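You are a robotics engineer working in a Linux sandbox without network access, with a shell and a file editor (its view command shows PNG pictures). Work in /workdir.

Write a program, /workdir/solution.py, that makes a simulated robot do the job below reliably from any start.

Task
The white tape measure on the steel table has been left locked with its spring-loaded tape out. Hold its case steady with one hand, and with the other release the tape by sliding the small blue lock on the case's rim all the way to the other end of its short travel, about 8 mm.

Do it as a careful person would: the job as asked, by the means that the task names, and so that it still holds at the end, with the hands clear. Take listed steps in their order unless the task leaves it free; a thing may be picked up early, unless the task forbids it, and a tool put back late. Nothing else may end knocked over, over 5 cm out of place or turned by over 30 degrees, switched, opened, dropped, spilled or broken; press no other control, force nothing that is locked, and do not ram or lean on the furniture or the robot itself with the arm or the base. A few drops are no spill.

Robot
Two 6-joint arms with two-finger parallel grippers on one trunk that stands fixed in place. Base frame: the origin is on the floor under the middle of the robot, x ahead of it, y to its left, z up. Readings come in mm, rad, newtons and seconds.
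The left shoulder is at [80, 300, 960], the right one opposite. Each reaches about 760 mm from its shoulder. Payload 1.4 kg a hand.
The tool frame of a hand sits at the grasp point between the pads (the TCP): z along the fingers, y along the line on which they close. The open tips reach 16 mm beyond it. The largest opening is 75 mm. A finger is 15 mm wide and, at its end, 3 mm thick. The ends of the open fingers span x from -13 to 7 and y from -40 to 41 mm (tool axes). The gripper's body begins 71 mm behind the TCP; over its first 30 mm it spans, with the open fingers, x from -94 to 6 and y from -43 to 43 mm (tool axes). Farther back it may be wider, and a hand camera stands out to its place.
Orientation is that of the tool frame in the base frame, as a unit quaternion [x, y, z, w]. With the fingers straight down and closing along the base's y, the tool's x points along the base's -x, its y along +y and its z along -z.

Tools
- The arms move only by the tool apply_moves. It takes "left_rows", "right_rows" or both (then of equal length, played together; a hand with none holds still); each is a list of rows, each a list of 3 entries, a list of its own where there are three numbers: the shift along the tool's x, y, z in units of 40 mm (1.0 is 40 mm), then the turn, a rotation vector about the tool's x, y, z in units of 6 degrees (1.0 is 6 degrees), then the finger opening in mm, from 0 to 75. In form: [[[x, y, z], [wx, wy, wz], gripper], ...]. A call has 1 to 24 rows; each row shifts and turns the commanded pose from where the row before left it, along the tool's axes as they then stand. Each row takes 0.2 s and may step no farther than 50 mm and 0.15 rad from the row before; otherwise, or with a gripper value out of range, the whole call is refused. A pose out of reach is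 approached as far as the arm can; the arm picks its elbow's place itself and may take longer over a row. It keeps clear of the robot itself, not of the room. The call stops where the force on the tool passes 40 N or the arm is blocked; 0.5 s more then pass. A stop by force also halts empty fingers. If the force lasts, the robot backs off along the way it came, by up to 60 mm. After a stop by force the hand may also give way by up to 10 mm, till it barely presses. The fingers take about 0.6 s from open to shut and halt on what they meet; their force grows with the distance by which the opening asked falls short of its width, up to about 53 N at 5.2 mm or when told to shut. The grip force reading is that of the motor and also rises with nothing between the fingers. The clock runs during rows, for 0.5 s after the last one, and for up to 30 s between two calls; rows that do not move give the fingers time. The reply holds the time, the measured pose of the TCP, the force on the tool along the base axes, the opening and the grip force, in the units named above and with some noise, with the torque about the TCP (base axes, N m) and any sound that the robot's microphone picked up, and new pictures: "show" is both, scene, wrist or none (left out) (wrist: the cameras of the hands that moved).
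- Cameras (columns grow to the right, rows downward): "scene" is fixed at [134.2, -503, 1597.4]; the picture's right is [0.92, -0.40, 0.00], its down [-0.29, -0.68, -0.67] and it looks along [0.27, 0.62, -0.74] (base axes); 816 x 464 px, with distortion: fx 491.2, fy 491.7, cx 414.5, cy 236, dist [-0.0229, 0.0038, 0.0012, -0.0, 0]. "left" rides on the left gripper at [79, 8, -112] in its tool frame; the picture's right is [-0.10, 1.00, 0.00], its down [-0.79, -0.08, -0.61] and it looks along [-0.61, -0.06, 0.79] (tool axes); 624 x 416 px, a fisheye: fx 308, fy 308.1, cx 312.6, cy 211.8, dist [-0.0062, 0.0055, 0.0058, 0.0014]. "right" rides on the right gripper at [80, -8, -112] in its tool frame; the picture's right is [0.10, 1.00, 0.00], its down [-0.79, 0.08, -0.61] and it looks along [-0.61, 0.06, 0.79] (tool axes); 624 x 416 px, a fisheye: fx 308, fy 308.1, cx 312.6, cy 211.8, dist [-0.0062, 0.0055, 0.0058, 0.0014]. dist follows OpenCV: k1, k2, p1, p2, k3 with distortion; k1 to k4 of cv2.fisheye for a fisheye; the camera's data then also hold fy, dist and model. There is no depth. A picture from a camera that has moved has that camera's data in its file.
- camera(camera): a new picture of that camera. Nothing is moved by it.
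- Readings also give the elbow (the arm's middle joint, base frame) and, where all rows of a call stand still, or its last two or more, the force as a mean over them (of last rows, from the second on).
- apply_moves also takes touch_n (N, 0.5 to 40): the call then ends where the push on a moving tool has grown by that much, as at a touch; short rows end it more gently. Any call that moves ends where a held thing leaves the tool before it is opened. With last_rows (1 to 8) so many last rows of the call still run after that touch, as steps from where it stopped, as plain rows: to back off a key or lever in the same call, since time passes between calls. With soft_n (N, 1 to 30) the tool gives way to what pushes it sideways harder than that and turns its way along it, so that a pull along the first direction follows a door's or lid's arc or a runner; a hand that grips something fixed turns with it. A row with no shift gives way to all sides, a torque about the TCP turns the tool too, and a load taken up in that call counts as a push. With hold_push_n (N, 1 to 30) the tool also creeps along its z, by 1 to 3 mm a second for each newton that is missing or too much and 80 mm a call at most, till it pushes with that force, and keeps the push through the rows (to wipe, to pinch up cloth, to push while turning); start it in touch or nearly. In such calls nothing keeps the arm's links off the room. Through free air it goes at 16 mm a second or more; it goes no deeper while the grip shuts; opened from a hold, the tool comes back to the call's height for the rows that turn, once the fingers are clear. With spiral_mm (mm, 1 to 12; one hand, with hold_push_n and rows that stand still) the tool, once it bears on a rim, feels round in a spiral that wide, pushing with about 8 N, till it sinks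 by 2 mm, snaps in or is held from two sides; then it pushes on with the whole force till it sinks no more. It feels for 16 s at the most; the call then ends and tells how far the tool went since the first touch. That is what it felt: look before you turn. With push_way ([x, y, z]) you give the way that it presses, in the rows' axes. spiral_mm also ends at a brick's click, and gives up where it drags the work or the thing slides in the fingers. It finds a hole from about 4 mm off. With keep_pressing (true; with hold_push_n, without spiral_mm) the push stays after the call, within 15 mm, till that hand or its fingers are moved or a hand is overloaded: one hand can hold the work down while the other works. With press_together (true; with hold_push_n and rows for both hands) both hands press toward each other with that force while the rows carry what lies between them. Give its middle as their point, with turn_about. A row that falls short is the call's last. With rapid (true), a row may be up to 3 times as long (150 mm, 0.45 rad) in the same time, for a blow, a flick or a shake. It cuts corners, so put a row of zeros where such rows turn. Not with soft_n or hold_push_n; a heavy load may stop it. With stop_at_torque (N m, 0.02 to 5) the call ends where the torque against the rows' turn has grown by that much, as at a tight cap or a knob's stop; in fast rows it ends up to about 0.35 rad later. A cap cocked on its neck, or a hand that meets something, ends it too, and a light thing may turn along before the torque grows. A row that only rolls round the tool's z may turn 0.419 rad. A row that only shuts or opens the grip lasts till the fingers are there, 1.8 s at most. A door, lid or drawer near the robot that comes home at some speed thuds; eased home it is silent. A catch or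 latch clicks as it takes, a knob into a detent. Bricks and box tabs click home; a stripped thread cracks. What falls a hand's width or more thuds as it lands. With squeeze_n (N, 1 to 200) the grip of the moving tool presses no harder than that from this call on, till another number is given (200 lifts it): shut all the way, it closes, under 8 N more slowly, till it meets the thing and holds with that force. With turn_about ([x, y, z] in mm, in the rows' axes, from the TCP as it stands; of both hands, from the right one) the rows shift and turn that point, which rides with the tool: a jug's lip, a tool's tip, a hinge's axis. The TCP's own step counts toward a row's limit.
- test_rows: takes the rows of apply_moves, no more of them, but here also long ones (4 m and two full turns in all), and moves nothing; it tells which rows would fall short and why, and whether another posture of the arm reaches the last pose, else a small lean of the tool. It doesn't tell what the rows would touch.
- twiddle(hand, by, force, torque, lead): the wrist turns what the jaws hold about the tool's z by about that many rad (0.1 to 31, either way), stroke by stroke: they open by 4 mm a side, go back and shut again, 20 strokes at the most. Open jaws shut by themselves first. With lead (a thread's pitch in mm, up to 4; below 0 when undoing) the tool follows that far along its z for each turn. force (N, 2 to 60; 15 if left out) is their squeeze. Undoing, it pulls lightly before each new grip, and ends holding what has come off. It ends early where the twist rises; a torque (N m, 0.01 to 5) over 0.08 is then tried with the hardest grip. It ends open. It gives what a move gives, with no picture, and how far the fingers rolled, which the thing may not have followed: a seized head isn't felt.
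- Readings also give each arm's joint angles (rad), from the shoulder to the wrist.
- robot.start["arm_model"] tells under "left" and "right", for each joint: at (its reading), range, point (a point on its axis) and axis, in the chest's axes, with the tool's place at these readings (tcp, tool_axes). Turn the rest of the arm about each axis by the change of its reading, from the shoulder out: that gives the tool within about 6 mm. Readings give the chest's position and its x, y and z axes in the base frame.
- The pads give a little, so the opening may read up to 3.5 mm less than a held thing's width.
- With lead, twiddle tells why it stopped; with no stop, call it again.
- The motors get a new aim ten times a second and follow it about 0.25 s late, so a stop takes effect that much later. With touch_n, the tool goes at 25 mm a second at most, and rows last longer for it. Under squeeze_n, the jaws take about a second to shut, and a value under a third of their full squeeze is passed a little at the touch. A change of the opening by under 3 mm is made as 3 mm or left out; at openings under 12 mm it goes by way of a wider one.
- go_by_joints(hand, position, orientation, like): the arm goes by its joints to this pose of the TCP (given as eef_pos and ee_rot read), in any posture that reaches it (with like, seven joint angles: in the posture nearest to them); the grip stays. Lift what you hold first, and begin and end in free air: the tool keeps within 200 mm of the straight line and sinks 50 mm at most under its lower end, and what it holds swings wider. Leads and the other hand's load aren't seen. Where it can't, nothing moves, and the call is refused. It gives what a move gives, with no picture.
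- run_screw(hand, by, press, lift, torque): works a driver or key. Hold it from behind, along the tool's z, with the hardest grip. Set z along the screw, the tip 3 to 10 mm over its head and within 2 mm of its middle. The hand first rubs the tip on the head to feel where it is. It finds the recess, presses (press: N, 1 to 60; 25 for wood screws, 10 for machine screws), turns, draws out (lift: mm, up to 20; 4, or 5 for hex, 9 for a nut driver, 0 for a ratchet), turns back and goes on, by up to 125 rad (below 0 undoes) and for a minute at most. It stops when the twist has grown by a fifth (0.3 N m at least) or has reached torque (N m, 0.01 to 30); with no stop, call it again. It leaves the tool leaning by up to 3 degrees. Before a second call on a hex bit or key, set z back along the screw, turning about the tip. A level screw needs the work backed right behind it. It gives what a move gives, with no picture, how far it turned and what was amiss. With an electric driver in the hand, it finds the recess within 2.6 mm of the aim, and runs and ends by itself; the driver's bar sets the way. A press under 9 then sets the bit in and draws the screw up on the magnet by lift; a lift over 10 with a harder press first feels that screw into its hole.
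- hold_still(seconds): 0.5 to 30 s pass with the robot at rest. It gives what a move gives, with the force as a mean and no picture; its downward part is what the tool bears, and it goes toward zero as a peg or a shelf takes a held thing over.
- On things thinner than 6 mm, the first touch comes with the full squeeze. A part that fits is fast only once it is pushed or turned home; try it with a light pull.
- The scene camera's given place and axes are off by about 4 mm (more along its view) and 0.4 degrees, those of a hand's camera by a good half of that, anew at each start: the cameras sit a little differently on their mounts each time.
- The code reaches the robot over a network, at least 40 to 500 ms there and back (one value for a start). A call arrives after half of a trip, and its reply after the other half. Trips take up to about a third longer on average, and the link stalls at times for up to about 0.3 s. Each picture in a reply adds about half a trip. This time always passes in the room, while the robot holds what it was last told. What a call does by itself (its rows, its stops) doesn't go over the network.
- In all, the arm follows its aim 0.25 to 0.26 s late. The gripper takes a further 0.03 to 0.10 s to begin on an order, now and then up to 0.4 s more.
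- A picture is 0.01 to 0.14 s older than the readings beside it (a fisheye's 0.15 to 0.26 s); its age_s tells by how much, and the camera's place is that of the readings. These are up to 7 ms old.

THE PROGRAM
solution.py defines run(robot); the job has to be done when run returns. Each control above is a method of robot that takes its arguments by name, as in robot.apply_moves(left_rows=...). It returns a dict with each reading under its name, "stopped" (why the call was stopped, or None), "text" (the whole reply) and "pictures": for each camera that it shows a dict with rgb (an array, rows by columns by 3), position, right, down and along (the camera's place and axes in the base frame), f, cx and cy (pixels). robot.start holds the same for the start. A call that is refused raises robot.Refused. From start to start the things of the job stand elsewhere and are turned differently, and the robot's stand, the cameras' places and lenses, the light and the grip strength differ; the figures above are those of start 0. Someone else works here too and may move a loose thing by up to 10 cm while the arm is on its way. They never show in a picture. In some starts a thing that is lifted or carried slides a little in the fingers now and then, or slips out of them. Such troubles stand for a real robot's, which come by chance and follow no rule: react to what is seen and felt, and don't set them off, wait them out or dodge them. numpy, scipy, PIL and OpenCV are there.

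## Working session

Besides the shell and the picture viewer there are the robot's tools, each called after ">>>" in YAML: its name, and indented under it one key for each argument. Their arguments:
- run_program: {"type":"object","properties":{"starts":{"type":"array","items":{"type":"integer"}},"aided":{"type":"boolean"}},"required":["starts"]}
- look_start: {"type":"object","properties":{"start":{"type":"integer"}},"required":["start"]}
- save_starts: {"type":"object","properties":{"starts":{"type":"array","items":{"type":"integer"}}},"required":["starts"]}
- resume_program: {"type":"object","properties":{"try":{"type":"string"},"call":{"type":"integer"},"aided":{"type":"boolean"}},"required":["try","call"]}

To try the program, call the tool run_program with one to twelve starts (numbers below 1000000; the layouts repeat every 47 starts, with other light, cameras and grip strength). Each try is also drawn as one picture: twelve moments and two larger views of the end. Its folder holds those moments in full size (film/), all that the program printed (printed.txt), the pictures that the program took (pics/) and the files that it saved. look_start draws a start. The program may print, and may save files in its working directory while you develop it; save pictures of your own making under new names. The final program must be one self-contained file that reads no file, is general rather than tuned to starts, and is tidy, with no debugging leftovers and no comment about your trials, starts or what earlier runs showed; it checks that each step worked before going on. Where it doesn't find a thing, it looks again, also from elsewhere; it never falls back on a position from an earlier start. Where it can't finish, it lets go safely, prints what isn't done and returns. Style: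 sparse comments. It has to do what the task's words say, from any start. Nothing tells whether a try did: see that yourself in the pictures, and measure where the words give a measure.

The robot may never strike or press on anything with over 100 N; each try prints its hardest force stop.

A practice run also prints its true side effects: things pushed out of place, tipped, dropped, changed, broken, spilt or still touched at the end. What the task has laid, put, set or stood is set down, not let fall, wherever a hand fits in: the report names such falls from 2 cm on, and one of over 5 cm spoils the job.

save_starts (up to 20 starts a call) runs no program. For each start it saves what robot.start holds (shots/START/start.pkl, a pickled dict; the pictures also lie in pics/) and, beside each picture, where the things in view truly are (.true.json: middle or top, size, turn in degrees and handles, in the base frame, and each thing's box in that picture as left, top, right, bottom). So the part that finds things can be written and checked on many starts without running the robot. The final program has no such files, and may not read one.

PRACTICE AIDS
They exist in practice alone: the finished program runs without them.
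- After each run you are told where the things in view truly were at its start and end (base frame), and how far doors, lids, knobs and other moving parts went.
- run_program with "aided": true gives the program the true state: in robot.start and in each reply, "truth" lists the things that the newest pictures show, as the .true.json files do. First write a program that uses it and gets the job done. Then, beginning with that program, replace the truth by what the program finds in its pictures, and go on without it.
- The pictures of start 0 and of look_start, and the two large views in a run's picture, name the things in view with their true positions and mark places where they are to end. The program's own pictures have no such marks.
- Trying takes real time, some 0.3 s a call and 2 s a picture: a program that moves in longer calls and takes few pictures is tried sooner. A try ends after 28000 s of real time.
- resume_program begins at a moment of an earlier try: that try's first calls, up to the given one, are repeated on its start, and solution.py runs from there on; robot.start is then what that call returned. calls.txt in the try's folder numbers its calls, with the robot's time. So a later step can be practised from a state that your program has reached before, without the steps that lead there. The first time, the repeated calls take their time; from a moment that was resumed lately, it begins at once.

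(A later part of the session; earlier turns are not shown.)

```bash
cd /workdir && ls && cat mk.sh && cat src/a_geo.py src/b_vis.py
```

```text
ba.py
base.py
ctl.py
dev.py
e1.py
e2.py
e3.py
e4.py
kin.py
lay.pkl
mk.sh
mont.py
pics
plan.py
pp.pkl
runs
scenefits.pkl
shots
show.py
solution.py
sph.py
src
start0
summ.py
t1.py
t10.py
t11.py
t2.py
t3.py
t4.py
t5.py
t6.py
t7.py
t8.py
t9.py
tips.py
view
vis.py
wristfits.pkl
x1.py
x2.py
#!/bin/bash
cd /workdir; if [ "$1" = final ]; then cat src/[a-e]_*.py > solution.py; else cat src/[a-e]_*.py dev.py > solution.py; fi; python3 -c "import solution"
"""Release a tape measure: one hand presses the case to the table, the other slides its lock.

Case axes: x along the tape, y toward the lock, z up, from the middle of the case.
"""
from types import SimpleNamespace

import cv2
import numpy as np
from scipy.spatial.transform import Rotation as Rot

UP = np.array([0, 0, 1.])
TABLE_Z = 865.


def unit(v):
    v = np.asarray(v, float)
    return v / np.linalg.norm(v, axis=-1, keepdims=True)


def rotz(angle):
    return Rot.from_euler('z', angle).as_matrix()


def yaw_of(R):
    return np.arctan2(R[1, 0], R[0, 0])


def angle_between(A, B):
    return np.arccos(np.clip(((A * B).sum((-1, -2)) - 1) / 2, -1, 1))


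def grid(*axes):
    return np.stack(np.meshgrid(*axes, indexing='ij'), -1).reshape(-1, len(axes))


# Arms

SIDE = {'left': -1, 'right': 1}
JOINT_LOW = np.array([-2.583, -1.536, .035, -1.536, .035, -2.059])
JOINT_HIGH = np.array([3.019, 2.059, 3.054, 1.536, 3.107, 2.059])
STIFFNESS = np.array([80, 80, 80, 10, 10, 10.])  # N m / rad
FRICTION_LAG = np.array([.002, .011, .009, .007, .006, .003])  # rad
OFFSET, UPPER, FORE, WRIST, ELBOW_KINK = 20., 264., 252.24, 74., .2402
TOOL = np.array([44, 0, 166.3])
TIP = np.array([0, 0, 16.])


def shoulder(hand):
    return np.array([60, -300. * SIDE[hand], 960])


def inverse(hand, p, R):
    """Joint angles, and the reach to spare, for one or many tool poses."""
    p, R, s = np.atleast_2d(p), R.reshape(-1, 3, 3), SIDE[hand]
    c = p - R @ TOOL - shoulder(hand)
    azimuth = np.arctan2(c[:, 1], c[:, 0])
    R = rotz(-azimuth[:, None]) @ R
    pitch = (np.arctan2(R[:, 0, 2], R[:, 2, 2]) + np.pi / 2) % (2 * np.pi) - np.pi / 2
    yaw = -np.arcsin(np.clip(R[:, 1, 2], -1, 1))
    roll = np.arctan2(R[:, 1, 0], R[:, 1, 1])
    out = np.hypot(c[:, 0], c[:, 1]) - WRIST * np.sin(pitch) - OFFSET
    high = c[:, 2] - WRIST * np.cos(pitch)
    span = np.hypot(out, high)
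    bend = np.arccos(np.clip((span ** 2 - UPPER ** 2 - FORE ** 2) / (2 * UPPER * FORE), -1, 1))
    lean = np.arctan2(out, high) - np.arctan2(FORE * np.sin(bend), UPPER + FORE * np.cos(bend))
    elbow = bend + ELBOW_KINK
    q = np.c_[s * azimuth, lean, elbow, pitch - lean - elbow, np.pi / 2 + s * yaw, s * roll]
    return q, UPPER + FORE - span


def links(hand, q):
    """Elbow, wrist, the hand's root and the tool's axes."""
    s = SIDE[hand]
    out = np.c_[np.cos(s * q[:, 0]), np.sin(s * q[:, 0]), 0 * q[:, 0]]
    pitch = q[:, 1:4].sum(1)

    def along(angle):
        return out * np.sin(angle)[:, None] + UP * np.cos(angle)[:, None]

    elbow = shoulder(hand) + OFFSET * out + UPPER * along(q[:, 1])
    wrist = elbow + FORE * along(q[:, 1] + q[:, 2] - ELBOW_KINK)
    R = Rot.from_euler('ZY', np.c_[s * q[:, 0], pitch]) * Rot.from_euler('XZ', s * (q[:, 4:] - [np.pi / 2, 0]))
    return elbow, wrist, wrist + WRIST * along(pitch), along(pitch - np.pi / 2), R.as_matrix()


def forward(hand, q):
    _, _, root, _, R = links(hand, np.atleast_2d(q))
    return root + R @ TOOL, R


def joint_room(q):
    return np.minimum(q - JOINT_LOW, JOINT_HIGH - q).min(-1)


def raised(hand, q, height):
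    """The same posture swung up at the shoulder, which is always within reach."""
    q = np.array(np.atleast_2d(q))
    q[:, 1] -= height / (np.linalg.norm((forward(hand, q)[0] - shoulder(hand))[:, :2], axis=1) - OFFSET)
    return q


def give(hand, q, point, force):
    """How far each joint has to aim past q for a point of the tool to bear with this force."""
    ps, Rs = forward(hand, np.vstack([q, q + 1e-5 * np.eye(6)]))
    at = ps + Rs @ point
    return (at[1:] - at[0]) / 1e-2 @ force / STIFFNESS


def body_balls(hand, q, opening):
    """Balls that cover the fingers (the first 16), the hand with its camera and the forearm."""
    fingers = ((0, 0, 10, 7), (-6, 0, -4, 13), (-7, 4, -24, 15), (-27, 4, -22, 14),
               (-7, 9, -46, 17), (-34, 9, -44, 17), (-60, 9, -50, 17), (-82, 9, -54, 16))
    balls = [(x, s * (opening / 2 + y), z, r) for s in (-1, 1) for x, y, z, r in fingers]
    balls += [(x, y, -78, 27) for x in (-74, -44, -14) for y in (-23, 23)]
    balls += [(-44, 0, -112, 36), (-44, 0, -160, 38), (88, 0, -122, 26)] + [(x, 0, -124, 13) for x in (10, 35, 60)]
    balls = np.array(balls, float)
    elbow, wrist, root, ahead, R = links(hand, np.atleast_2d(q))
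    arm = [root + 62 * ahead, (root + wrist) / 2] + [wrist + (elbow - wrist) * t for t in np.linspace(0, 1, 6)]
    on_hand = root[:, None] + np.einsum('nij,kj->nki', R, balls[:, :3] + TOOL)
    return np.concatenate([on_hand, np.stack(arm, 1)], 1), np.r_[balls[:, 3], [42] * len(arm)]


def gap(a, b):
    (A, ra), (B, rb) = a, b
    square = (A * A).sum(-1)[..., :, None] + (B * B).sum(-1)[..., None, :] - 2 * A @ B.swapaxes(-1, -2)
    return (np.sqrt(np.maximum(square, 0)) - ra[:, None] - rb).min((-1, -2))


# The tape measure

HALF = np.array([40.1, 38.05, 20.])
CORNERS = (((1, 1), 28.7), ((-1, 1), 19.2), ((-1, -1), 19.2), ((1, -1), 6.2))
FILLET = 4.
LABEL = np.array([23., 11.])
LOCK_AT, LOCK_HALF, TRAVEL = np.array([14., 42., 0.]), np.array([12., 3., 8.]), 8.
SIGNS = grid((-1, 1), (-1, 1), (-1, 1))


# Seeing

class View:
    """A picture with its camera's place and axes in the base frame."""

    def __init__(self, picture):
        self.lens = picture
        self.rgb = picture['rgb'].astype(np.float32)
        self.eye = np.array(picture['position'], float)
        u, _, v = np.linalg.svd(np.c_[picture['right'], picture['down'], picture['along']])
        self.axes = u @ v

    def pixel(self, points):
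        x, y, z = np.moveaxis((points - self.eye) @ self.axes, -1, 0)
        lens, k = self.lens, self.lens['dist']
        if lens['model'] == 'fisheye':
            r = np.hypot(x, y) + 1e-9
            t = np.arctan2(r, z)
            s = t * np.polyval([*k[3::-1], 1], t * t) / r
            u, v = x * s, y * s
        else:
            x, y = x / np.maximum(z, 1), y / np.maximum(z, 1)
            r2 = np.minimum(x * x + y * y, 3)
            s = np.polyval([k[4], k[1], k[0], 1], r2)
            u = x * s + 2 * k[2] * x * y + k[3] * (r2 + 2 * x * x)
            v = y * s + 2 * k[3] * x * y + k[2] * (r2 + 2 * y * y)
        return np.stack([u * lens['f'] + lens['cx'], v * lens['fy'] + lens['cy']], -1)

    def across(self, points, tangents, sides):
        """Pixels of edge points, the edges' direction there and their normals toward the given sides."""
        uv = self.pixel(points)
        along = unit(self.pixel(points + .3 * tangents) - uv)
        normal = along[:, ::-1] * [-1, 1]
        return uv, along, normal * np.sign(((self.pixel(points + .3 * sides) - uv) * normal).sum(1))[:, None]


def sample(image, uv):
    uv = np.clip(uv, -9, 9999).astype(np.float32)
    return cv2.remap(image, uv[..., 0], uv[..., 1], cv2.INTER_CUBIC)


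def open_finger_edges(opening):
    rows = []
    for s in (-1, 1):
        y = s * (opening / 2 + .285)
        rows += [(6.3, y + s * (2.72 + .178 * d), 16 - d, 0, s * .178, -1, 0, s, 0) for d in np.linspace(1.5, 26, 14)]
        rows += [(-6 - .91 * d, y + s * .033 * d, 16 - d, -.91, 0, -1, 0, -s, 0) for d in np.linspace(2, 26, 14)]
        rows += [(x, y, 16, 1, 0, 0, 0, -s, 0) for x in np.linspace(-4, 4.3, 5)]
        rows += [(6.3, y + s * t, 16, 0, 1, 0, 0, 0, 1) for t in (.95, 1.35, 1.75)]
    return np.split(np.array(rows), 3, axis=1)


def mount_error(view, p, R, opening):
    """How far a hand's camera sits from its stated place, found from the open fingers, and how surely."""
    points, tangents, sides = (v @ R.T for v in open_finger_edges(opening))
    points = points + p
    grey = cv2.GaussianBlur(view.rgb.mean(2), (0, 0), .7)
    normal = view.across(points, tangents, sides)[2]
    shifts = grid(np.arange(-8, 8.1, .5), np.arange(-8, 8.1, .5), np.arange(-10, 10.1, 1)) @ view.axes.T
    uv = view.pixel(points - shifts[:, None])
    step = np.log((sample(grey, uv + normal) + 15) / (sample(grey, uv - normal) + 15))
    shift = shifts[np.clip(np.maximum(step, -.4 * step), 0, .25).mean(1).argmax()]
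    s = np.arange(-2.5, 2.51, .25)
    for _ in range(3):
        uv = view.pixel(points - shift)
        profile = sample(grey, uv[:, None] + normal[:, None] * s[:, None])
        slope = abs(profile[:, 4:] - profile[:, :-4])
        peak = np.maximum(slope - .6 * slope.max(1, keepdims=True), 0)
        offset = peak @ s[2:-2] / (peak.sum(1) + 1e-6)
        good = (slope.argmax(1) % (len(s) - 5) > 0) & (slope.max(1) > 3)
        J = np.stack([((view.pixel(points - shift - .01 * e) - uv) * normal).sum(1) / .01 for e in np.eye(3)], 1)
        weight = good / (1 + (offset / .6) ** 2) ** 2
        shift = shift + np.linalg.solve(J.T @ (J * weight[:, None]) + .01 * np.eye(3), J.T @ (weight * offset))
    return R.T @ shift, (good & (abs(offset) < .7)).mean()


def rim_points():
    points, normals = [], []
    middles = [sign * (HALF[:2] - r) for sign, r in CORNERS]
    for i, (on_corner, on_side) in enumerate(((16, 10), (12, 11), (12, 18), (3, 14))):
        j = (i + 1) % 4
        a = (i + np.r_[(np.arange(on_corner) + .5) / on_corner, np.ones(on_side)]) * np.pi / 2
        t = np.r_[np.zeros(on_corner), (np.arange(on_side) + .5) / on_side][:, None]
        n = np.c_[np.cos(a), np.sin(a)]
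        points.append((middles[i] + CORNERS[i][1] * n) * (1 - t) + (middles[j] + CORNERS[j][1] * n) * t)
        normals.append(n)
    return (np.pad(np.vstack(v), ((0, 0), (0, 1))) for v in (points, normals))


RIM, RIM_NORMAL = rim_points()
WHITE_POINTS = grid(np.linspace(-28, 28, 9), (-28, -22, -16, 17, 22, 27), [HALF[2]])
ON_LABEL, ON_OUTLINE, ON_BAND = range(3)


def case_edges(eye):
    """Edge points seen from eye, their tangents, the way to their darker side, their kind and if they show."""
    parts = []
    for out, count in (((1, 0), 10), ((-1, 0), 10), ((0, 1), 20), ((0, -1), 20)):
        label, out = np.r_[LABEL, 0], np.array([*out, 0.])
        along = np.cross(UP, out)
        points = HALF[2] * UP + out * label + np.linspace(-1, 1, count)[:, None] * along * (label - 1.5)
        parts.append((points, along + 0 * points, -out + 0 * points, [ON_LABEL] * count, [True] * count))
    along = np.cross(UP, RIM_NORMAL)
    core = RIM - (FILLET + .5) * RIM_NORMAL + (HALF[2] - FILLET) * UP
    sight = unit(eye - core)
    facing = (sight * RIM_NORMAL).sum(1)
    out = unit(RIM_NORMAL * sight[:, 2:] - UP * facing[:, None])
    parts.append((core + FILLET * out, along, out, [ON_OUTLINE] * len(RIM), facing < -.05))
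    for height, inset in ((9.2, 1.), (-7.75, .25)):
        points = RIM + height * UP - inset * RIM_NORMAL
        facing = (unit(eye - points) * RIM_NORMAL).sum(1)
        parts.append((points, along, -np.sign(height) * UP + 0 * points, [ON_BAND] * len(RIM), facing > .2))
    return [np.concatenate(x) for x in zip(*parts)]


def placed_edges(view, p, R):
    points, tangents, sides, kind, shows = case_edges(R.T @ (view.eye - p))
    return p + points @ R.T, tangents @ R.T, sides @ R.T, kind, shows


def trace_edges(view, p, R, reach):
    """Where the case's edges lie in the picture, within reach pixels of where this pose puts them."""
    points, tangents, sides, kind, shows = placed_edges(view, p, R)
    uv, along, normal = view.across(points, tangents, sides)
    s = np.arange(-reach - 3, reach + 3.01, .5)
    line = uv[:, None] + normal[:, None] * s[:, None]
    profile = sum(sample(view.rgb, line + k * along[:, None]) for k in (-1, 0, 1)) / 3
    white = np.percentile(sample(view.rgb, view.pixel(p + WHITE_POINTS @ R.T)[None])[0], 80, axis=0) + 1
    profile = np.maximum(profile / white, .01)
    level = (profile * np.array([[1, 0, 0], [1 / 3] * 3, [0, 0, 1]])[kind][:, None]).sum(-1)
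    drop, s = (level[:, :-2] - level[:, 2:])[:, 5:-5], s[6:-6]
    light, dark = profile[:, 2:-10], profile[:, 10:-2]
    tint = dark[..., 2] / dark[..., 0]
    plain = abs(np.log(light[..., 2] / light[..., 0])) < .25
    fitting = np.choose(kind[:, None], [plain & (light.min(-1) > .35) & (tint > 1.25),
                                        plain & (light.min(-1) > .45),
                                        (tint < .87) & (dark.mean(-1) < .75)])
    score = np.where(fitting, drop, 0) * (1 - .3 * (s / (reach + 1)) ** 2)
    row, i = np.arange(len(uv)), np.clip(score.argmax(1), 1, len(s) - 2)
    a, b, c = drop[row, i - 1], drop[row, i], drop[row, i + 1]
    offset = s[i] + .5 * np.clip(.5 * (a - c) / np.minimum(a - 2 * b + c, -1e-6), -1, 1)
    shows = shows & (uv > 3).all(1) & (uv < np.array(view.rgb.shape[1::-1]) - 4).all(1)
    return uv + normal * offset[:, None], normal, kind, shows & (score[row, i] > .03) & (b >= a) & (b >= c)


def fit_case(view, p, R, tilt=4., height=12., reaches=(8, 6, 4, 3, 2, 2)):
    """Refine the case's pose on its edges; tilt (degrees) and height (mm) tell how far these may be off."""
    start_height, glow = p[2], .2

    def moved(x):
        return p + R @ x[3:6], R @ Rot.from_rotvec(x[:3]).as_matrix()

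    def misfit(x):
        p1, R1 = moved(x)
        edge = ((uv - view.pixel(placed_edges(view, p1, R1)[0])) * normal).sum(1) - (glow + x[6]) * (kind != ON_BAND)
        return np.r_[edge[good], np.degrees(R1[:2, 2]) / tilt, (p1[2] - start_height) / height, (glow + x[6] - .2) / .4]

    for reach in reaches:
        uv, normal, kind, good = trace_edges(view, p, R, reach)
        if good.sum() < 20:
            return SimpleNamespace(p=p, R=R, edges=0, label=0)
        x, steps = np.zeros(7), np.array([1e-4] * 3 + [1e-2] * 4)
        error = misfit(x)
        J = np.stack([(misfit(d) - error) / h for d, h in zip(np.diag(steps), steps)], 1)
        for scale in np.maximum(.35 * reach * np.array([2, 2, 2, 1, 1, 1, 1, 1]), .5):
            rest = (error + J @ x)[:-4]
            weight = np.r_[np.where(kind[good] == ON_LABEL, 4, 2) / (1 + (rest / scale) ** 2) ** 2, 1, 1, 1, 1]
            x = -np.linalg.solve(J.T @ (J * weight[:, None]) + 1e-6 * np.eye(7), J.T @ (weight * error))
        (p, R), glow = moved(x), glow + x[6]
    matched = kind[good][abs(misfit(np.zeros(7))[:-4]) < .9]
    return SimpleNamespace(p=p, R=R, edges=len(matched), label=int((matched == ON_LABEL).sum()))


def search_case(view, p, R, half, turns, count=1):
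    """Likely poses within half mm of this one in the plane of its top, turned by one of turns."""
    mm, border = 1.5, 40
    axis = np.arange(-half - border * mm, half + border * mm, mm)
    plane = grid(axis, axis, [HALF[2]]).reshape(len(axis), len(axis), 3)
    red = cv2.GaussianBlur(sample(view.rgb[..., 0], view.pixel(p + plane @ R.T)), (0, 0), 1.)
    slopes = np.array([cv2.Sobel(red, cv2.CV_32F, 0, 1), cv2.Sobel(red, cv2.CV_32F, 1, 0)]) / 8
    slopes /= np.sqrt((slopes ** 2).sum(0) + (.06 * red + 3) ** 2)
    points, _, sides, kind, _ = case_edges(1e4 * UP)
    weight = np.array([1.5, 1, 0])[kind]
    scores = np.zeros((len(turns), *red.shape), np.float32)
    for score, turn in zip(scores, turns):
        cells = tuple(np.round(points @ rotz(turn).T / mm).astype(int).T[:2] + border)
        for slope, side in zip(slopes, rotz(turn) @ sides.T):
            kernel = np.zeros((2 * border + 1,) * 2, np.float32)
            np.add.at(kernel, cells, -side * weight / weight.sum())
            score += cv2.filter2D(slope, -1, kernel)
    scores, plane = scores[:, border:-border, border:-border], plane[border:-border, border:-border] * [1, 1, 0]
    found = []
    for _ in range(count):
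        k, i, j = np.unravel_index(scores.argmax(), scores.shape)
        found.append(SimpleNamespace(p=p + R @ plane[i, j], R=R @ rotz(turns[k]), score=scores[k, i, j]))
        scores[:, max(i - 8, 0):i + 9, max(j - 8, 0):j + 9] = -1
    return found
```

```bash
cd /workdir && cat src/c_plan.py src/d_arm.py
```

```text
# Where the hands go

HOVER = 70.
LINK_MARGIN = 25.


def finger_part(near, far, flare=.25):
    """Corners of the shut fingers between two distances from their tips."""
    return np.array([(x, s * (3 + .178 * d + flare * max(d - 30, 0)), 16 - d)
                     for d in (near, far) for x in (6.3, -6 - .91 * d) for s in (-1, 1)])


FINGER_PARTS = (finger_part(0, 30), finger_part(30, 60))


def tip_lead(Rs):
    """How much lower the tips are than the fingers behind them."""
    heights = Rs[:, 2] @ FINGER_PARTS[0].T
    return heights[:, 4:].min(1) - heights[:, :4].min(1)


def directions(azimuths, elevations):
    a, e = np.radians(grid(azimuths, elevations)).T
    return np.c_[np.cos(a) * np.cos(e), np.sin(a) * np.cos(e), np.sin(e)]


def case_extent(n):
    level = np.hypot(n[:, 0], n[:, 1])
    rim = np.max([n[:, :2] @ (sign * (HALF[:2] - r)) + (r - FILLET) * level for sign, r in CORNERS], 0)
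    return rim + (HALF[2] - FILLET) * abs(n[:, 2]) + FILLET


def lock_extent(n):
    return n @ LOCK_AT + abs(n) @ (LOCK_HALF - 1) + 1


class Touch:
    """Where a convex finger part, turned by each of Rs, meets a convex body along one axis."""

    def __init__(self, part, Rs, extent, normals, axis):
        self.normals, self.axis = normals, axis
        self.apart = (extent(normals) - np.min([Rs @ v @ normals.T for v in part], 0)).astype(np.float32)

    def __call__(self, p):
        p = np.where(np.arange(3) == self.axis, 0, p)
        at = (self.apart - (p @ self.normals.T).astype(np.float32)) / self.normals[:, self.axis].astype(np.float32)
        return at.min(1), self.normals[at.argmin(1)]


def wrist_turns(hand, case, step):
    """Tool orientations that the wrist can take at the case, in case axes."""
    toward = case.p - shoulder(hand)
    pitch, yaw, roll = np.radians(grid(np.arange(100, 191, step), np.arange(-72, 73, 1.5 * step),
                                       np.arange(-108, 109, 2 * step))).T
    turns = Rot.from_euler('YXZ', np.c_[pitch, yaw, roll]).as_matrix()
    return case.R.T @ rotz(np.arctan2(toward[1], toward[0])) @ turns


def rate_postures(hand, case, p, R, opening):
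    """Cost of tool poses in case axes by reach, room over the table and the camera's view."""
    q, spare = inverse(hand, case.p + p @ case.R.T, case.R @ R)
    centres, radii = body_balls(hand, q, opening)
    local = (centres - case.p) @ case.R
    on_tape = np.stack(np.broadcast_arrays(np.clip(local[..., 0], -10, 140), -30, np.clip(local[..., 2], -12, 12)), -1)
    room = np.minimum(centres[..., 2] - case.p[2] + HALF[2], np.linalg.norm(local - on_tape, axis=-1)) - radii
    room = room[:, 16:].min(1)
    view = np.degrees(np.arcsin(unit(p + R @ [80, 0, -112] - HALF[2] * UP)[:, 2]))

    def short(value, least, ample):
        return np.where(value < least, np.inf, (np.maximum(ample - value, 0) / (ample - least)) ** 2)

    return q, short(spare, 2, 40) + short(joint_room(q), .06, .35) + short(room, 10, 40) + short(view, 8, 45)


def best_of(count, cost, **fields):
    keep = np.argsort(cost)[:count]
    keep = keep[np.isfinite(cost[keep])]
    return dict(cost=cost[keep], **{name: np.asarray(value)[keep] for name, value in fields.items()})


def slide_poses(hand, case):
    """Poses of the shut fingers against the lock's end, each with the way it has to push."""
    Rs = wrist_turns(hand, case, 6)
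    Rs = Rs[tip_lead(Rs) > 6]
    Rs = Rs[np.isfinite(rate_postures(hand, case, [29, 42, 0] - Rs @ TIP, Rs, 0)[1])]
    if not len(Rs):
        return dict(cost=[], R=Rs)
    lock = Touch(finger_part(0, 100, 0), Rs, lock_extent, directions(np.arange(-88, 89, 4), np.arange(-40, 89, 4)), 0)
    wall = [Touch(part, Rs, case_extent, directions(np.arange(30, 111, 4), np.arange(-8, 89, 4)), 1)
            for part in FINGER_PARTS]
    tip = np.array([Rs @ v for v in FINGER_PARTS[0][:4]])
    found = []
    for lowest in (-7, -3, 1):
        p = [26, 38.5, lowest] - tip.min(0)
        inmost = p[:, 1].copy()
        for _ in range(3):
            p[:, 1] = np.max([inmost] + [w(p - [TRAVEL, 0, 0])[0] + .3 for w in wall], 0)
            p[:, 0] = np.maximum(lock(p)[0], -30)
        normals = np.array([lock(p + [0, y, z])[1] for y, z in ((0, 0), (0, -2), (0, 2.5), (2, 0), (2, 2), (3.5, 0))])
        way = unit(normals[:5].mean(0))
        lean = np.arccos(np.clip((normals * way).sum(-1), -1, 1))
        q, cost = rate_postures(hand, case, p, Rs, 0)
        cost += 5 * lean[:5].max(0) ** 2 + lean[5] ** 2 + 2 * (1 / way[:, 0] - 1) + 3 * np.maximum(way[:, 1], 0)
        cost += 3 * np.maximum(-way[:, 2], 0) + np.where(normals[:5, :, 0].min(0) > .25, 0, np.inf)
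        found.append((cost, p, q, way, lean.max(0)))
    cost, p, q, way, lean = (np.array(x) for x in zip(*found))
    pick = cost.argmin(0), np.arange(len(Rs))
    return best_of(250, cost[pick], p=p[pick], R=Rs, q=q[pick], way=way[pick], lean=lean[pick], opening=np.zeros(len(Rs)), point=p[pick] + Rs @ TIP)


def hold_poses(hand, case):
    """Poses with both finger tips, or else the shut fingers, on the case's top."""
    heading, tilt = np.radians(grid(np.arange(0, 360, 10), np.arange(-30, 43, 6))).T
    level = Rot.from_euler('ZY', np.c_[heading, np.pi - tilt]).as_matrix()
    found = []
    for Rs, opening, extra in ((level, 40., 0), (wrist_turns(hand, case, 9), 0., 1.5)):
        corners = np.array([Rs @ v for v in FINGER_PARTS[0][:4] * [1, opening == 0, 1]])
        foot = corners[corners[..., 2].argmin(0), np.arange(len(Rs))]
        for x, y in ((0, 0), (0, 8), (-8, 0), (8, -4), (-4, -8)) + ((-16, 0), (16, -4), (0, -16), (0, 16)) * (opening == 0):
            point = np.tile([x, y, HALF[2]], (len(Rs), 1))
            q, cost = rate_postures(hand, case, point - foot, Rs, opening)
            cost += extra + (np.hypot(x, y - 4) / 20) ** 2 + np.where(tip_lead(Rs) > 2, (1 + Rs[:, 2, 2]) ** 2, np.inf)
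            found.append(best_of(90 if opening else 40, cost, p=point - foot, R=Rs, q=q, point=point,
                                 opening=np.full(len(Rs), opening)))
    return {name: np.concatenate([f[name] for f in found]) for name in found[0]}


def balls_on_case(hand, q, opening, case):
    centres, radii = body_balls(hand, q, opening)
    return ((centres - case.p) @ case.R).astype(np.float32), radii + LINK_MARGIN * (radii > 40)


def best_pair(holder, holds, slider, slides, cases):
    """The cheapest holding and sliding poses that leave each other room, with their cost."""
    best = np.inf, None, None
    if not len(holds['cost']):
        return best
    centres, radii = balls_on_case(holder, holds['q'], 0, cases[holder])
    for opening in set(holds['opening']) - {0}:
        these = holds['opening'] == opening
        centres[these] = balls_on_case(holder, holds['q'][these], opening, cases[holder])[0]
    for i in np.argsort(slides['cost']):
        if slides['cost'][i] + holds['cost'].min() > best[0]:
            break
        q = slides['q'][i]
        loaded = q + give(slider, q, TIP, cases[slider].R @ slides['way'][i] * -8 / slides['way'][i, 0])
        way_in = np.vstack([raised(slider, q, h) for h in (0, 30, HOVER)] + [loaded])
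        moving = balls_on_case(slider, way_in, 0, cases[slider])[0]
        room = np.min([gap((c, radii), (centres, radii)) for c in (*moving[:3], moving[0] - [TRAVEL, 0, 0])]
                      + [gap((moving[3, radii > 35], radii[radii > 35]), (centres, radii)) + 10], 0)
        cost = slides['cost'][i] + holds['cost'] + np.where(room < 4, np.inf, 2 * (np.maximum(35 - room, 0) / 30) ** 2)
        j = cost.argmin()
        if cost[j] < best[0]:
            best = (cost[j], SimpleNamespace(hand=holder, room=room[j], **{k: v[j] for k, v in holds.items()}),
                    SimpleNamespace(hand=slider, **{k: v[i] for k, v in slides.items()}))
    return best


def plan(cases):
    """Holding and sliding poses; cases holds the case's pose as each arm has it."""
    pairs = [best_pair(holder, hold_poses(holder, cases[holder]), slider, slide_poses(slider, cases[slider]), cases)
             for slider, holder in (('left', 'right'), ('right', 'left'))]
    return min(pairs, key=lambda pair: pair[0])[1:]


# Moving

class Setback(Exception):
    """A step did not work out; the hands let go and the job is begun again."""


class Arm:
    def __init__(self, robot, hand, both):
        self.robot, self.hand, self.both = robot, hand, both
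        self.read(robot.start)
        self.aim, self.opening = (self.p, self.R), 75.
        self.drag = np.outer([-1, 1], FRICTION_LAG)
        self.home = raised(hand, self.q, 90)[0]
        stated = View(robot.start['pictures'][hand])
        self.camera_place, self.camera_axes = self.R.T @ (stated.eye - self.p), self.R.T @ stated.axes
        self.mounts = []
        self.case = None
        self.mounted(robot.start['pictures'][hand])

    def read(self, reply):
        self.p = np.array(reply[self.hand + '_eef_pos'], float)
        self.R = Rot.from_quat(reply[self.hand + '_ee_rot']).as_matrix()
        self.width = reply[self.hand + '_gripper_width']
        self.q = inverse(self.hand, self.p, self.R)[0][0]

    def rows_to(self, aim, goal, step):
        start = inverse(self.hand, *aim)[0][0]
        ps, Rs = forward(self.hand, np.linspace(start, goal, 21))
        length, turn = np.linalg.norm(np.diff(ps, axis=0), axis=1).max(), angle_between(Rs[1:], Rs[:-1]).max()
        count = int(20 * max(length / step, turn / .12)) + 1
        for p, R in zip(*forward(self.hand, np.linspace(start, goal, count + 1)[1:])):
            turn = Rot.from_matrix(aim[1].T @ R).as_rotvec(degrees=True)
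            yield [(aim[1].T @ (p - aim[0]) / 40).tolist(), (turn / 6).tolist(), self.opening], (p, R)
            aim = p, R

    def play(self, postures, step=25., still=1, rows_a_call=24):
        """Lead the commanded pose through these postures, straight in joint space."""
        path = [(None, self.aim)]
        for goal in np.atleast_2d(postures):
            goal = np.clip(goal, JOINT_LOW + [.02, .02, .27, .02, .02, .02], JOINT_HIGH - .02)
            path += self.rows_to(path[-1][1], goal, step)
        for i in range(1, len(path), rows_a_call - still):
            rows, aims = zip(*path[i:i + rows_a_call - still])
            rest = [[[0, 0, 0], [0, 0, 0], self.opening]] * still * (aims[-1] is path[-1][1])
            order = {self.hand + '_rows': [*rows, *rest]}
            if 'fall short' in self.robot.test_rows(**order)['text']:
                raise Setback(f"the {self.hand} arm can't go where it should")
            reply = self.robot.apply_moves(**order)
            for arm in self.both:
                arm.read(reply)
            self.aim = aims[-1]
            if reply['stopped'] or 'out of reach' in reply['text']:
                self.aim = self.p, self.R
                raise Setback(f"the {self.hand} arm was held up: {reply['stopped'] or 'out of reach'}")

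    def lag(self):
        return inverse(self.hand, *self.aim)[0][0] - self.q

    def move(self, q, via=(), step=25., still=1):
        """Go to a posture, aiming past it by what each joint's friction holds back."""
        start = self.q
        rest = q - (via[-1] if len(via) else start)
        way = np.where(abs(rest) > .0015, np.sign(rest), 0)
        self.play([*via, q + np.choose((way + 1).astype(int), [self.drag[0], self.drag.mean(0), self.drag[1]])], step, still)
        for joint in np.flatnonzero((self.q - start) * way > .002):
            side = int(way[joint] > 0)
            self.drag[side, joint] += .6 * (np.clip(self.lag()[joint], -.025, .025) - self.drag[side, joint])

    def push(self, q, point, force):
        """Stay at q and bear on a point (tool axes) with a force (case axes), through the joints' give."""
        self.play(q + self.drag.mean(0) + give(self.hand, q, point, self.case.R @ force), 12., 1, 4)

    def posture(self, p, R):
        return inverse(self.hand, self.case.p + self.case.R @ p, self.case.R @ R)[0][0]

    def on_case(self):
        return self.case.R.T @ (self.p - self.case.p), self.case.R.T @ self.R

    def mounted(self, picture):
        view = View(picture)
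        view.eye, view.axes = self.p + self.R @ self.camera_place, self.R @ self.camera_axes
        if self.width > 73:
            self.mounts.append(mount_error(view, self.p, self.R, self.width))
        surest = max(share for _, share in self.mounts)
        view.eye = view.eye + self.R @ np.median([error for error, share in self.mounts if share > .85 * surest], 0)
        return view

    def view(self):
        return self.mounted(self.robot.camera(camera=self.hand)['pictures'][self.hand])

    def look(self, half=25, turn=12):
        """Find the case near where it was last seen; False if it isn't there."""
        self.seen = view = self.view()
        turns = np.radians(np.arange(-turn, turn + 1, 4))
        guesses = [self.case] + search_case(view, self.case.p, self.case.R, half, turns, 2)
        self.fit = fit = max((fit_case(view, g.p, g.R) for g in guesses), key=lambda f: f.edges + f.label)
        if fit.edges < 45 or fit.label < 12:
            return False
        self.case = fit
        return True
```

```bash
cd /workdir && cat src/e_job.py dev.py x2.py t8.py
```

```text
# The job

PRESS = 26.


class Job:
    def __init__(self, robot):
        self.robot = robot
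        self.arms = {}
        self.arms.update({hand: Arm(robot, hand, self.arms.values()) for hand in SIDE})

    def other(self, arm):
        return next(a for a in self.arms.values() if a is not arm)

    def travel(self, arm, goal):
        """Move between two postures in free air, over the tape measure and round the other arm."""
        other = self.other(arm)
        obstacle = body_balls(other.hand, other.q, other.opening)
        t = np.linspace(0, 1, 41)[:, None]
        paths = []
        for aside, lift in grid((0, .15, .35), (0, .12, .25, .45)):
            path = arm.q + (goal - arm.q) * t - np.sin(np.pi * t) * [aside, lift, 0, 0, 0, 0]
            centres, radii = body_balls(arm.hand, path, arm.opening)
            room, low = gap((centres[:, None], radii), obstacle)[:, 0], (centres[..., 2] - radii).min(1)
            clear = min(room.min() - min(20, room[0], room[-1]), low.min() - min(TABLE_Z + 70, low[0], low[-1]))
            paths.append((min(clear + 2, 0) - aside - lift, path))
        path = max(paths, key=lambda x: x[0])[1]
        arm.move(goal, path[5:-1:5], 35.)

    def survey(self):
        view = View(self.robot.camera(camera='scene')['pictures']['scene'])
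        guess = search_case(view, np.array([560, 80, TABLE_Z + HALF[2]]), np.eye(3), 330, np.radians(np.arange(0, 360, 6)))[0]
        fit = fit_case(view, guess.p, guess.R, .3, .5, (3, 2, 2, 1.5))
        for arm in self.arms.values():
            arm.case = SimpleNamespace(p=fit.p, R=rotz(yaw_of(fit.R)))

    def hover(self, pose):
        arm = self.arms[pose.hand]
        self.travel(arm, raised(arm.hand, arm.posture(pose.p, pose.R), HOVER)[0])

    def must_see(self, arm):
        if not arm.look():
            raise Setback('lost')

    def cases(self):
        return {hand: arm.case for hand, arm in self.arms.items()}

    def choose(self):
        hold, slide = plan(self.cases())
        holder, slider = self.arms[hold.hand], self.arms[slide.hand]
        self.hover(hold)
        if not holder.look(40) and not holder.look(130, 40):
            raise Setback('not seen')
        holds = hold_poses(hold.hand, holder.case)
        holds['cost'] += angle_between(holds['R'], hold.R)
        _, hold, slide = best_pair(hold.hand, holds, slide.hand, slide_poses(slide.hand, slider.case), self.cases())
        self.hover(hold)
        self.must_see(holder)
        return hold, slide

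    def hold(self, pose):
        arm = self.arms[pose.hand]
        arm.opening = float(pose.opening)
        for height in (30, 14, 5):
            arm.move(raised(arm.hand, arm.posture(pose.p, pose.R), height)[0], still=2)
            self.must_see(arm)
        point = pose.R.T @ (pose.point - pose.p)
        for force in (3, 10, 18, PRESS):
            arm.push(arm.posture(pose.p, pose.R), point, -force * UP)
            self.must_see(arm)
            self.note(press=force, lag=arm.lag() * 100)

    def bring(self, pose):
        arm = self.arms[pose.hand]
        holder = self.other(arm)
        arm.opening = 0.
        self.hover(pose)
        if not arm.look(40):
            raise Setback('not seen')
        slides = slide_poses(arm.hand, arm.case)
        slides['cost'] += angle_between(slides['R'], pose.R)
        held = dict(cost=np.zeros(1), q=holder.q[None], opening=np.array([holder.opening]))
        _, held, pose = best_pair(holder.hand, held, arm.hand, slides, self.cases())
        self.note(slide=pose, room=held.room)
        self.hover(pose)
        self.must_see(arm)
        return pose

    def slide(self, pose):
        arm = self.arms[pose.hand]
        aside = 5 * pose.way + [0, 4, 0]
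        for offset, height in ((aside, 32), (aside, 12), (aside, 0), (3 * pose.way + [0, 1, 0], 0), (2 * pose.way, 0)):
            arm.move(raised(arm.hand, arm.posture(pose.p + offset, pose.R), height)[0], step=15.)
            self.must_see(arm)
        way = unit(pose.way + [0, .12, 0])
        way = way / way[0]
        before = arm.case
        for force in (1, 2, 3, 4, 5, 6, 7, 8, 9, 10, 12, 14):
            gone = max(0, (pose.p - arm.on_case()[0]) @ pose.way / pose.way[0])
            p = pose.p - [gone, 0, 0]
            arm.push(arm.posture(p, pose.R), pose.R.T @ ([26 - gone, 42, 6] - p), -force * way)
            self.must_see(arm)
            self.note(force=force, gone=(pose.p - arm.on_case()[0]) @ pose.way / pose.way[0], off=arm.on_case()[0] - pose.p)
            if gone > 6 or angle_between(arm.case.R, before.R) > .07:
                break
        arm.push(arm.q, TIP, 0 * UP)
        self.must_see(arm)
        p = arm.on_case()[0] + aside
        for height in (0, 30):
            arm.move(raised(arm.hand, arm.posture(p, pose.R), height)[0], step=15.)
            self.must_see(arm)

    def let_go(self, order):
        for arm in order:
            arm.push(arm.q, TIP, 0 * UP)
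            arm.move(raised(arm.hand, arm.q, 50)[0])
            arm.look()

    def run(self):
        for arm in self.arms.values():
            arm.move(arm.home)
            arm.view()
        self.survey()
        hold, slide = self.choose()
        self.note(hold=hold, slide=slide)
        try:
            self.hold(hold)
            self.slide(self.bring(slide))
        except Setback as e:
            print(e)
        self.let_go([self.arms[slide.hand], self.arms[hold.hand]])


def run(robot):
    Job(robot).run()


import pickle, json
np.set_printoptions(precision=2, suppress=True, linewidth=220)
LOG = []
STATE = dict(truth=None, t=0, force={})
class Spy:
    def __init__(s, robot): s.robot = robot; s.start = robot.start; s.Refused = robot.Refused
    def __getattr__(s, name):
        def call(**kw):
            r = getattr(s.robot, name)(**kw)
            if r.get('truth'): STATE['truth'] = r['truth']
            if 't' in r: STATE['t'] = r['t']
            for h in SIDE:
                if h + '_contact_force' in r: STATE['force'][h] = np.array(r[h + '_contact_force'])
            if r.get('stopped'): print('  stopped:', r['stopped'])
            if name == 'test_rows':
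                if 'every row' not in r['text']: print('  test>', r['text'][:300])
            elif name != 'camera':
                for l in r['text'].split('\n'):
                    if not l.startswith(('t:', 'left_', 'right_', 'chest', 'left joints', 'right joints', 'stops so far')): print('  >', l[:200])
            return r
        return call
def _truth():
    return ' '.join(f"{x['centre'][:2]} {x['yaw']}" if 'yaw' in x else f"lock {x['now']}" for x in STATE['truth'] or [] if x['name'].endswith('measure') or 'lock' in x['name'])
_look = Arm.look
def look(s, *a, **k):
    prior = s.case
    ok = _look(s, *a, **k); f = s.fit
    import sys
    tag = sys._getframe(1).f_code.co_name
    if tag == 'must_see': tag = sys._getframe(2).f_code.co_name
    p, R = s.on_case()
    print(len(LOG), '%.0fs' % STATE['t'], s.hand[0], tag, 'ok' if ok else 'FAIL', f.edges, f.label, 'case', f.p.round(1), '%.1f' % np.degrees(yaw_of(f.R)), 'tilt', np.degrees(f.R[:2, 2]).round(1), 'tip', (p + R @ TIP).round(1), 'F', (s.case.R.T @ STATE['force'].get(s.hand, UP)).round(0), _truth())
    v = s.seen
    LOG.append(dict(tag=tag, hand=s.hand, ok=ok, lens=v.lens, eye=v.eye, axes=v.axes, fit=(f.p, f.R), prior=(prior.p, prior.R), p=s.p, R=s.R, width=s.width, truth=STATE['truth']))
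    return ok
Arm.look = look
MOVES = []
_move = Arm.move
def move(s, q, *a, **k):
    q0, c0 = s.q, s.q + s.lag()
    _move(s, q, *a, **k)
    MOVES.append((s.hand, q0, c0, q, s.q + s.lag(), s.q, len(a[0]) if a else 0))
Arm.move = move
def note(s, **kw):
    for k, v in kw.items():
        if isinstance(v, SimpleNamespace): print('   ', k, v.hand, {a: np.round(b, 2).tolist() for a, b in vars(v).items() if a not in ('hand', 'R')}, 'z', v.R[:, 2], 'x', v.R[:, 0])
    print('      ', *[f'{k}={np.round(v, 1) if not isinstance(v, str) else v}' for k, v in kw.items() if not isinstance(v, SimpleNamespace)])
Job.note = note
_init = Job.__init__
def init(s, robot):
    _init(s, robot); STATE['job'] = s
Job.__init__ = init
_run = run
def run(robot):
    try: _run(Spy(robot))
    finally:
        for a in STATE['job'].arms.values(): print('mount', a.hand, [(e.round(1).tolist(), round(float(s), 2)) for e, s in a.mounts])
        pickle.dump(LOG, open('log.pkl', 'wb')); pickle.dump(MOVES, open('moves.pkl', 'wb'))

def xrun(self):
    for arm in self.arms.values():
        arm.move(arm.home); arm.view()
    self.survey()
    pose, slide = self.choose(); self.note(hold=pose)
    global PRESS
    arm = self.arms[pose.hand]; arm.opening = float(pose.opening)
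    for height in (30, 14, 5):
        arm.move(raised(arm.hand, arm.posture(pose.p, pose.R), height)[0], still=2); self.must_see(arm)
    point = pose.R.T @ (pose.point - pose.p)
    for f in (3, 12):
        arm.push(arm.posture(pose.p, pose.R), point, -f * UP); self.must_see(arm)
    d = arm.case.R.T @ unit((arm.case.p - shoulder(arm.hand)) * [1, 1, 0]); d = np.cross(UP, d)
    p0 = arm.case.p
    for h in (2, 3, 4, 5, 6, 7, 8, 9, 10):
        arm.push(arm.q, point, -12 * UP + h * d); self.must_see(arm); self.note(h=h, moved=arm.case.p - p0)
        if np.linalg.norm(arm.case.p - p0) > 12: break
    arm.push(arm.q, point, -12 * UP); arm.push(arm.q, point, 0 * UP)
    arm.move(raised(arm.hand, arm.q, 40)[0]); self.must_see(arm)
    toward = arm.case.R.T @ np.array([1., 1, 0]) * 75
    side = toward
    arm.move(raised(arm.hand, inverse(arm.hand, *(lambda p, R: (p - 0, R))(arm.p, arm.R))[0][0], 1)[0])
    R = arm.R; p = arm.p + [-40, 90, 0]
    arm.move(inverse(arm.hand, p, R)[0][0])
    arm.move(inverse(arm.hand, p - [0, 0, 76], R)[0][0], step=12)
    for f in (3, 3, 8): arm.push(arm.q, point, -f * UP); print(arm.p)
    p0 = arm.p
    for h in (2, 3, 4, 5, 6, 7, 8, 9, 10, 11, 12):
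        arm.push(arm.q, point, -8 * UP + h * d); self.note(h=h, moved=arm.p - p0, F=STATE['force'][arm.hand])
        if np.linalg.norm(arm.p - p0) > 20: break
Job.run = xrun
import pickle,time,sys
for f in ('a_geo','c_plan'): exec(open(f'src/{f}.py').read())
np.set_printoptions(precision=2,suppress=True,linewidth=200)
lay=pickle.load(open('lay.pkl','rb'))
q=np.array([[.3,.5,1.4,.6,1.2,.7]])
for h in SIDE: print(inverse(h,*forward(h,q))[0])
for s in [int(a) for a in sys.argv[1:]] or range(47):
    c,y=lay[s]; case=SimpleNamespace(p=c,R=rotz(np.radians(y))); t0=time.time()
    r=plan(dict(left=case,right=case))
    if r[0] is None: print(s,'NONE'); continue
    H,S=r
    sp=lambda a: inverse(a.hand,*forward(a.hand,a.q))[1][0]
    print(s,'n%3d'%((y+90)%360),S.hand[0],'c %.1f'%S.cost,'way',S.way,'lean %.0f'%np.degrees(S.lean),'tip',S.point.round(),'z',S.R[:,2],'sp %.0f'%sp(S),'| H c %.1f'%H.cost,H.opening,H.point[:2],'tilt %.0f'%np.degrees(np.arccos(-H.R[2,2])),'sp %.0f'%sp(H),'room %.0f'%H.room,'%.1fs'%(time.time()-t0),flush=True)
```

```bash
cd /workdir && ls runs && ls runs/014* && for d in runs/014*/*; do echo $d; done | head -20; cat $(ls -d runs/014*/*25* 2>/dev/null | head -1)/printed.txt 2>/dev/null | head -80
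```

```text
002_start1
005_start0
006_start2
007_start15
008_start15
009_start15
010_start0
010_start2
010_start5
011_start0
012_start15
013_start0
013_start2
013_start5
014_start2
014_start25
runs/014_start2:
calls.txt
film
film.png
log.pkl
moves.pkl
pics
printed.txt
solution.py

runs/014_start25:
calls.txt
film
film.png
log.pkl
moves.pkl
pics
printed.txt
solution.py
runs/014_start2/calls.txt
runs/014_start2/film
runs/014_start2/film.png
runs/014_start2/log.pkl
runs/014_start2/moves.pkl
runs/014_start2/pics
runs/014_start2/printed.txt
runs/014_start2/solution.py
runs/014_start25/calls.txt
runs/014_start25/film
runs/014_start25/film.png
runs/014_start25/log.pkl
runs/014_start25/moves.pkl
runs/014_start25/pics
runs/014_start25/printed.txt
runs/014_start25/solution.py
```

```bash
cd /workdir && cat runs/014_start25/printed.txt | cut -c1-260; tail -12 runs/014_start25/calls.txt | cut -c1-400
```

```text
0 11s r choose ok 141 51 case [528.6 138.8 882.3] 40.7 tilt [0.6 1.5] tip [ 5.  15.2 97.3] F [-8.  1. -2.] [527.0, 143.0] 38.0 lock 8.0
1 14s r choose ok 144 55 case [529.8 137.5 882.4] 40.4 tilt [0.6 1.4] tip [ 1.8  9.3 88.3] F [7. 0. 2.] [527.0, 143.0] 38.0 lock 8.0
    hold right {'room': 30.84, 'cost': 1.72, 'p': [-9.79, 4.16, 33.71], 'q': [0.65, 0.88, 1.1, 0.4, 1.42, 1.5], 'point': [0.0, 0.0, 20.0], 'opening': 0.0} z [ 0.71  0.12 -0.7 ] x [-0.1   0.99  0.07]
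      
2 16s r xrun ok 162 60 case [529.1 138.6 882. ] 40.5 tilt [0.7 1.4] tip [ 2.   3.3 52.2] F [-2.  2.  1.] [527.0, 143.0] 38.0 lock 8.0
3 17s r xrun ok 146 51 case [527.3 141.  882.5] 40.8 tilt [0.9 1.1] tip [ 1.4  3.7 33.7] F [-6.  0. -1.] [527.0, 143.0] 38.0 lock 8.0
4 19s r xrun ok 143 46 case [527.4 141.2 882.6] 40.9 tilt [0.9 1. ] tip [ 2.1  5.4 27.1] F [-7.  1. -1.] [527.0, 143.0] 38.0 lock 8.0
5 20s r xrun ok 137 43 case [527.2 140.8 881.4] 40.7 tilt [1.  1.4] tip [-1.4  4.8 21.1] F [-9. -0.  1.] [527.0, 143.0] 38.0 lock 8.0
  stopped: stopped in row 4 (right hand): the arm was blocked (hand on something outside); the commanded pose is now the measured one
  > stopped in row 4 (right hand): the arm was blocked (hand on something outside); the commanded pose is now the measured one
mount left [([4.1, 1.5, -4.0], 0.72), ([4.1, 1.5, -3.7], 0.96)]
mount right [([2.3, -1.7, -1.5], 0.88), ([2.3, -1.7, -1.7], 0.89), ([2.3, -1.7, -1.2], 0.93), ([2.2, -1.7, -1.2], 0.86)]
Traceback (most recent call last):
  File "solution.py", line 796, in run
    try: _run(Spy(robot))
         ~~~~^^^^^^^^^^^^
  File "solution.py", line 739, in run
    Job(robot).run()
    ~~~~~~~~~~~~~~^^
  File "solution.py", line 812, in xrun
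    arm.push(arm.posture(pose.p, pose.R), point, -f * UP); self.must_see(arm)
    ~~~~~~~~^^^^^^^^^^^^^^^^^^^^^^^^^^^^^^^^^^^^^^^^^^^^^
  File "solution.py", line 573, in push
    self.play(q + self.drag.mean(0) + give(self.hand, q, point, self.case.R @ force), 12., 1, 4)
    ~~~~~~~~~^^^^^^^^^^^^^^^^^^^^^^^^^^^^^^^^^^^^^^^^^^^^^^^^^^^^^^^^^^^^^^^^^^^^^^^^^^^^^^^^^^^
  File "solution.py", line 556, in play
    raise Setback(f"the {self.hand} arm was held up: {reply['stopped'] or 'out of reach'}")
<run_path>.Setback: the right arm was held up: stopped in row 4 (right hand): the arm was blocked (hand on something outside); the commanded pose is now the measured one
20 17.6 s test_rows
21 18.7 s apply_moves
22 18.8 s camera
23 19.0 s test_rows
24 20.3 s apply_moves
25 20.4 s camera
26 20.6 s test_rows
27 21.7 s apply_moves
28 21.8 s test_rows
29 22.9 s apply_moves
30 23.0 s test_rows
31 24.9 s apply_moves
```

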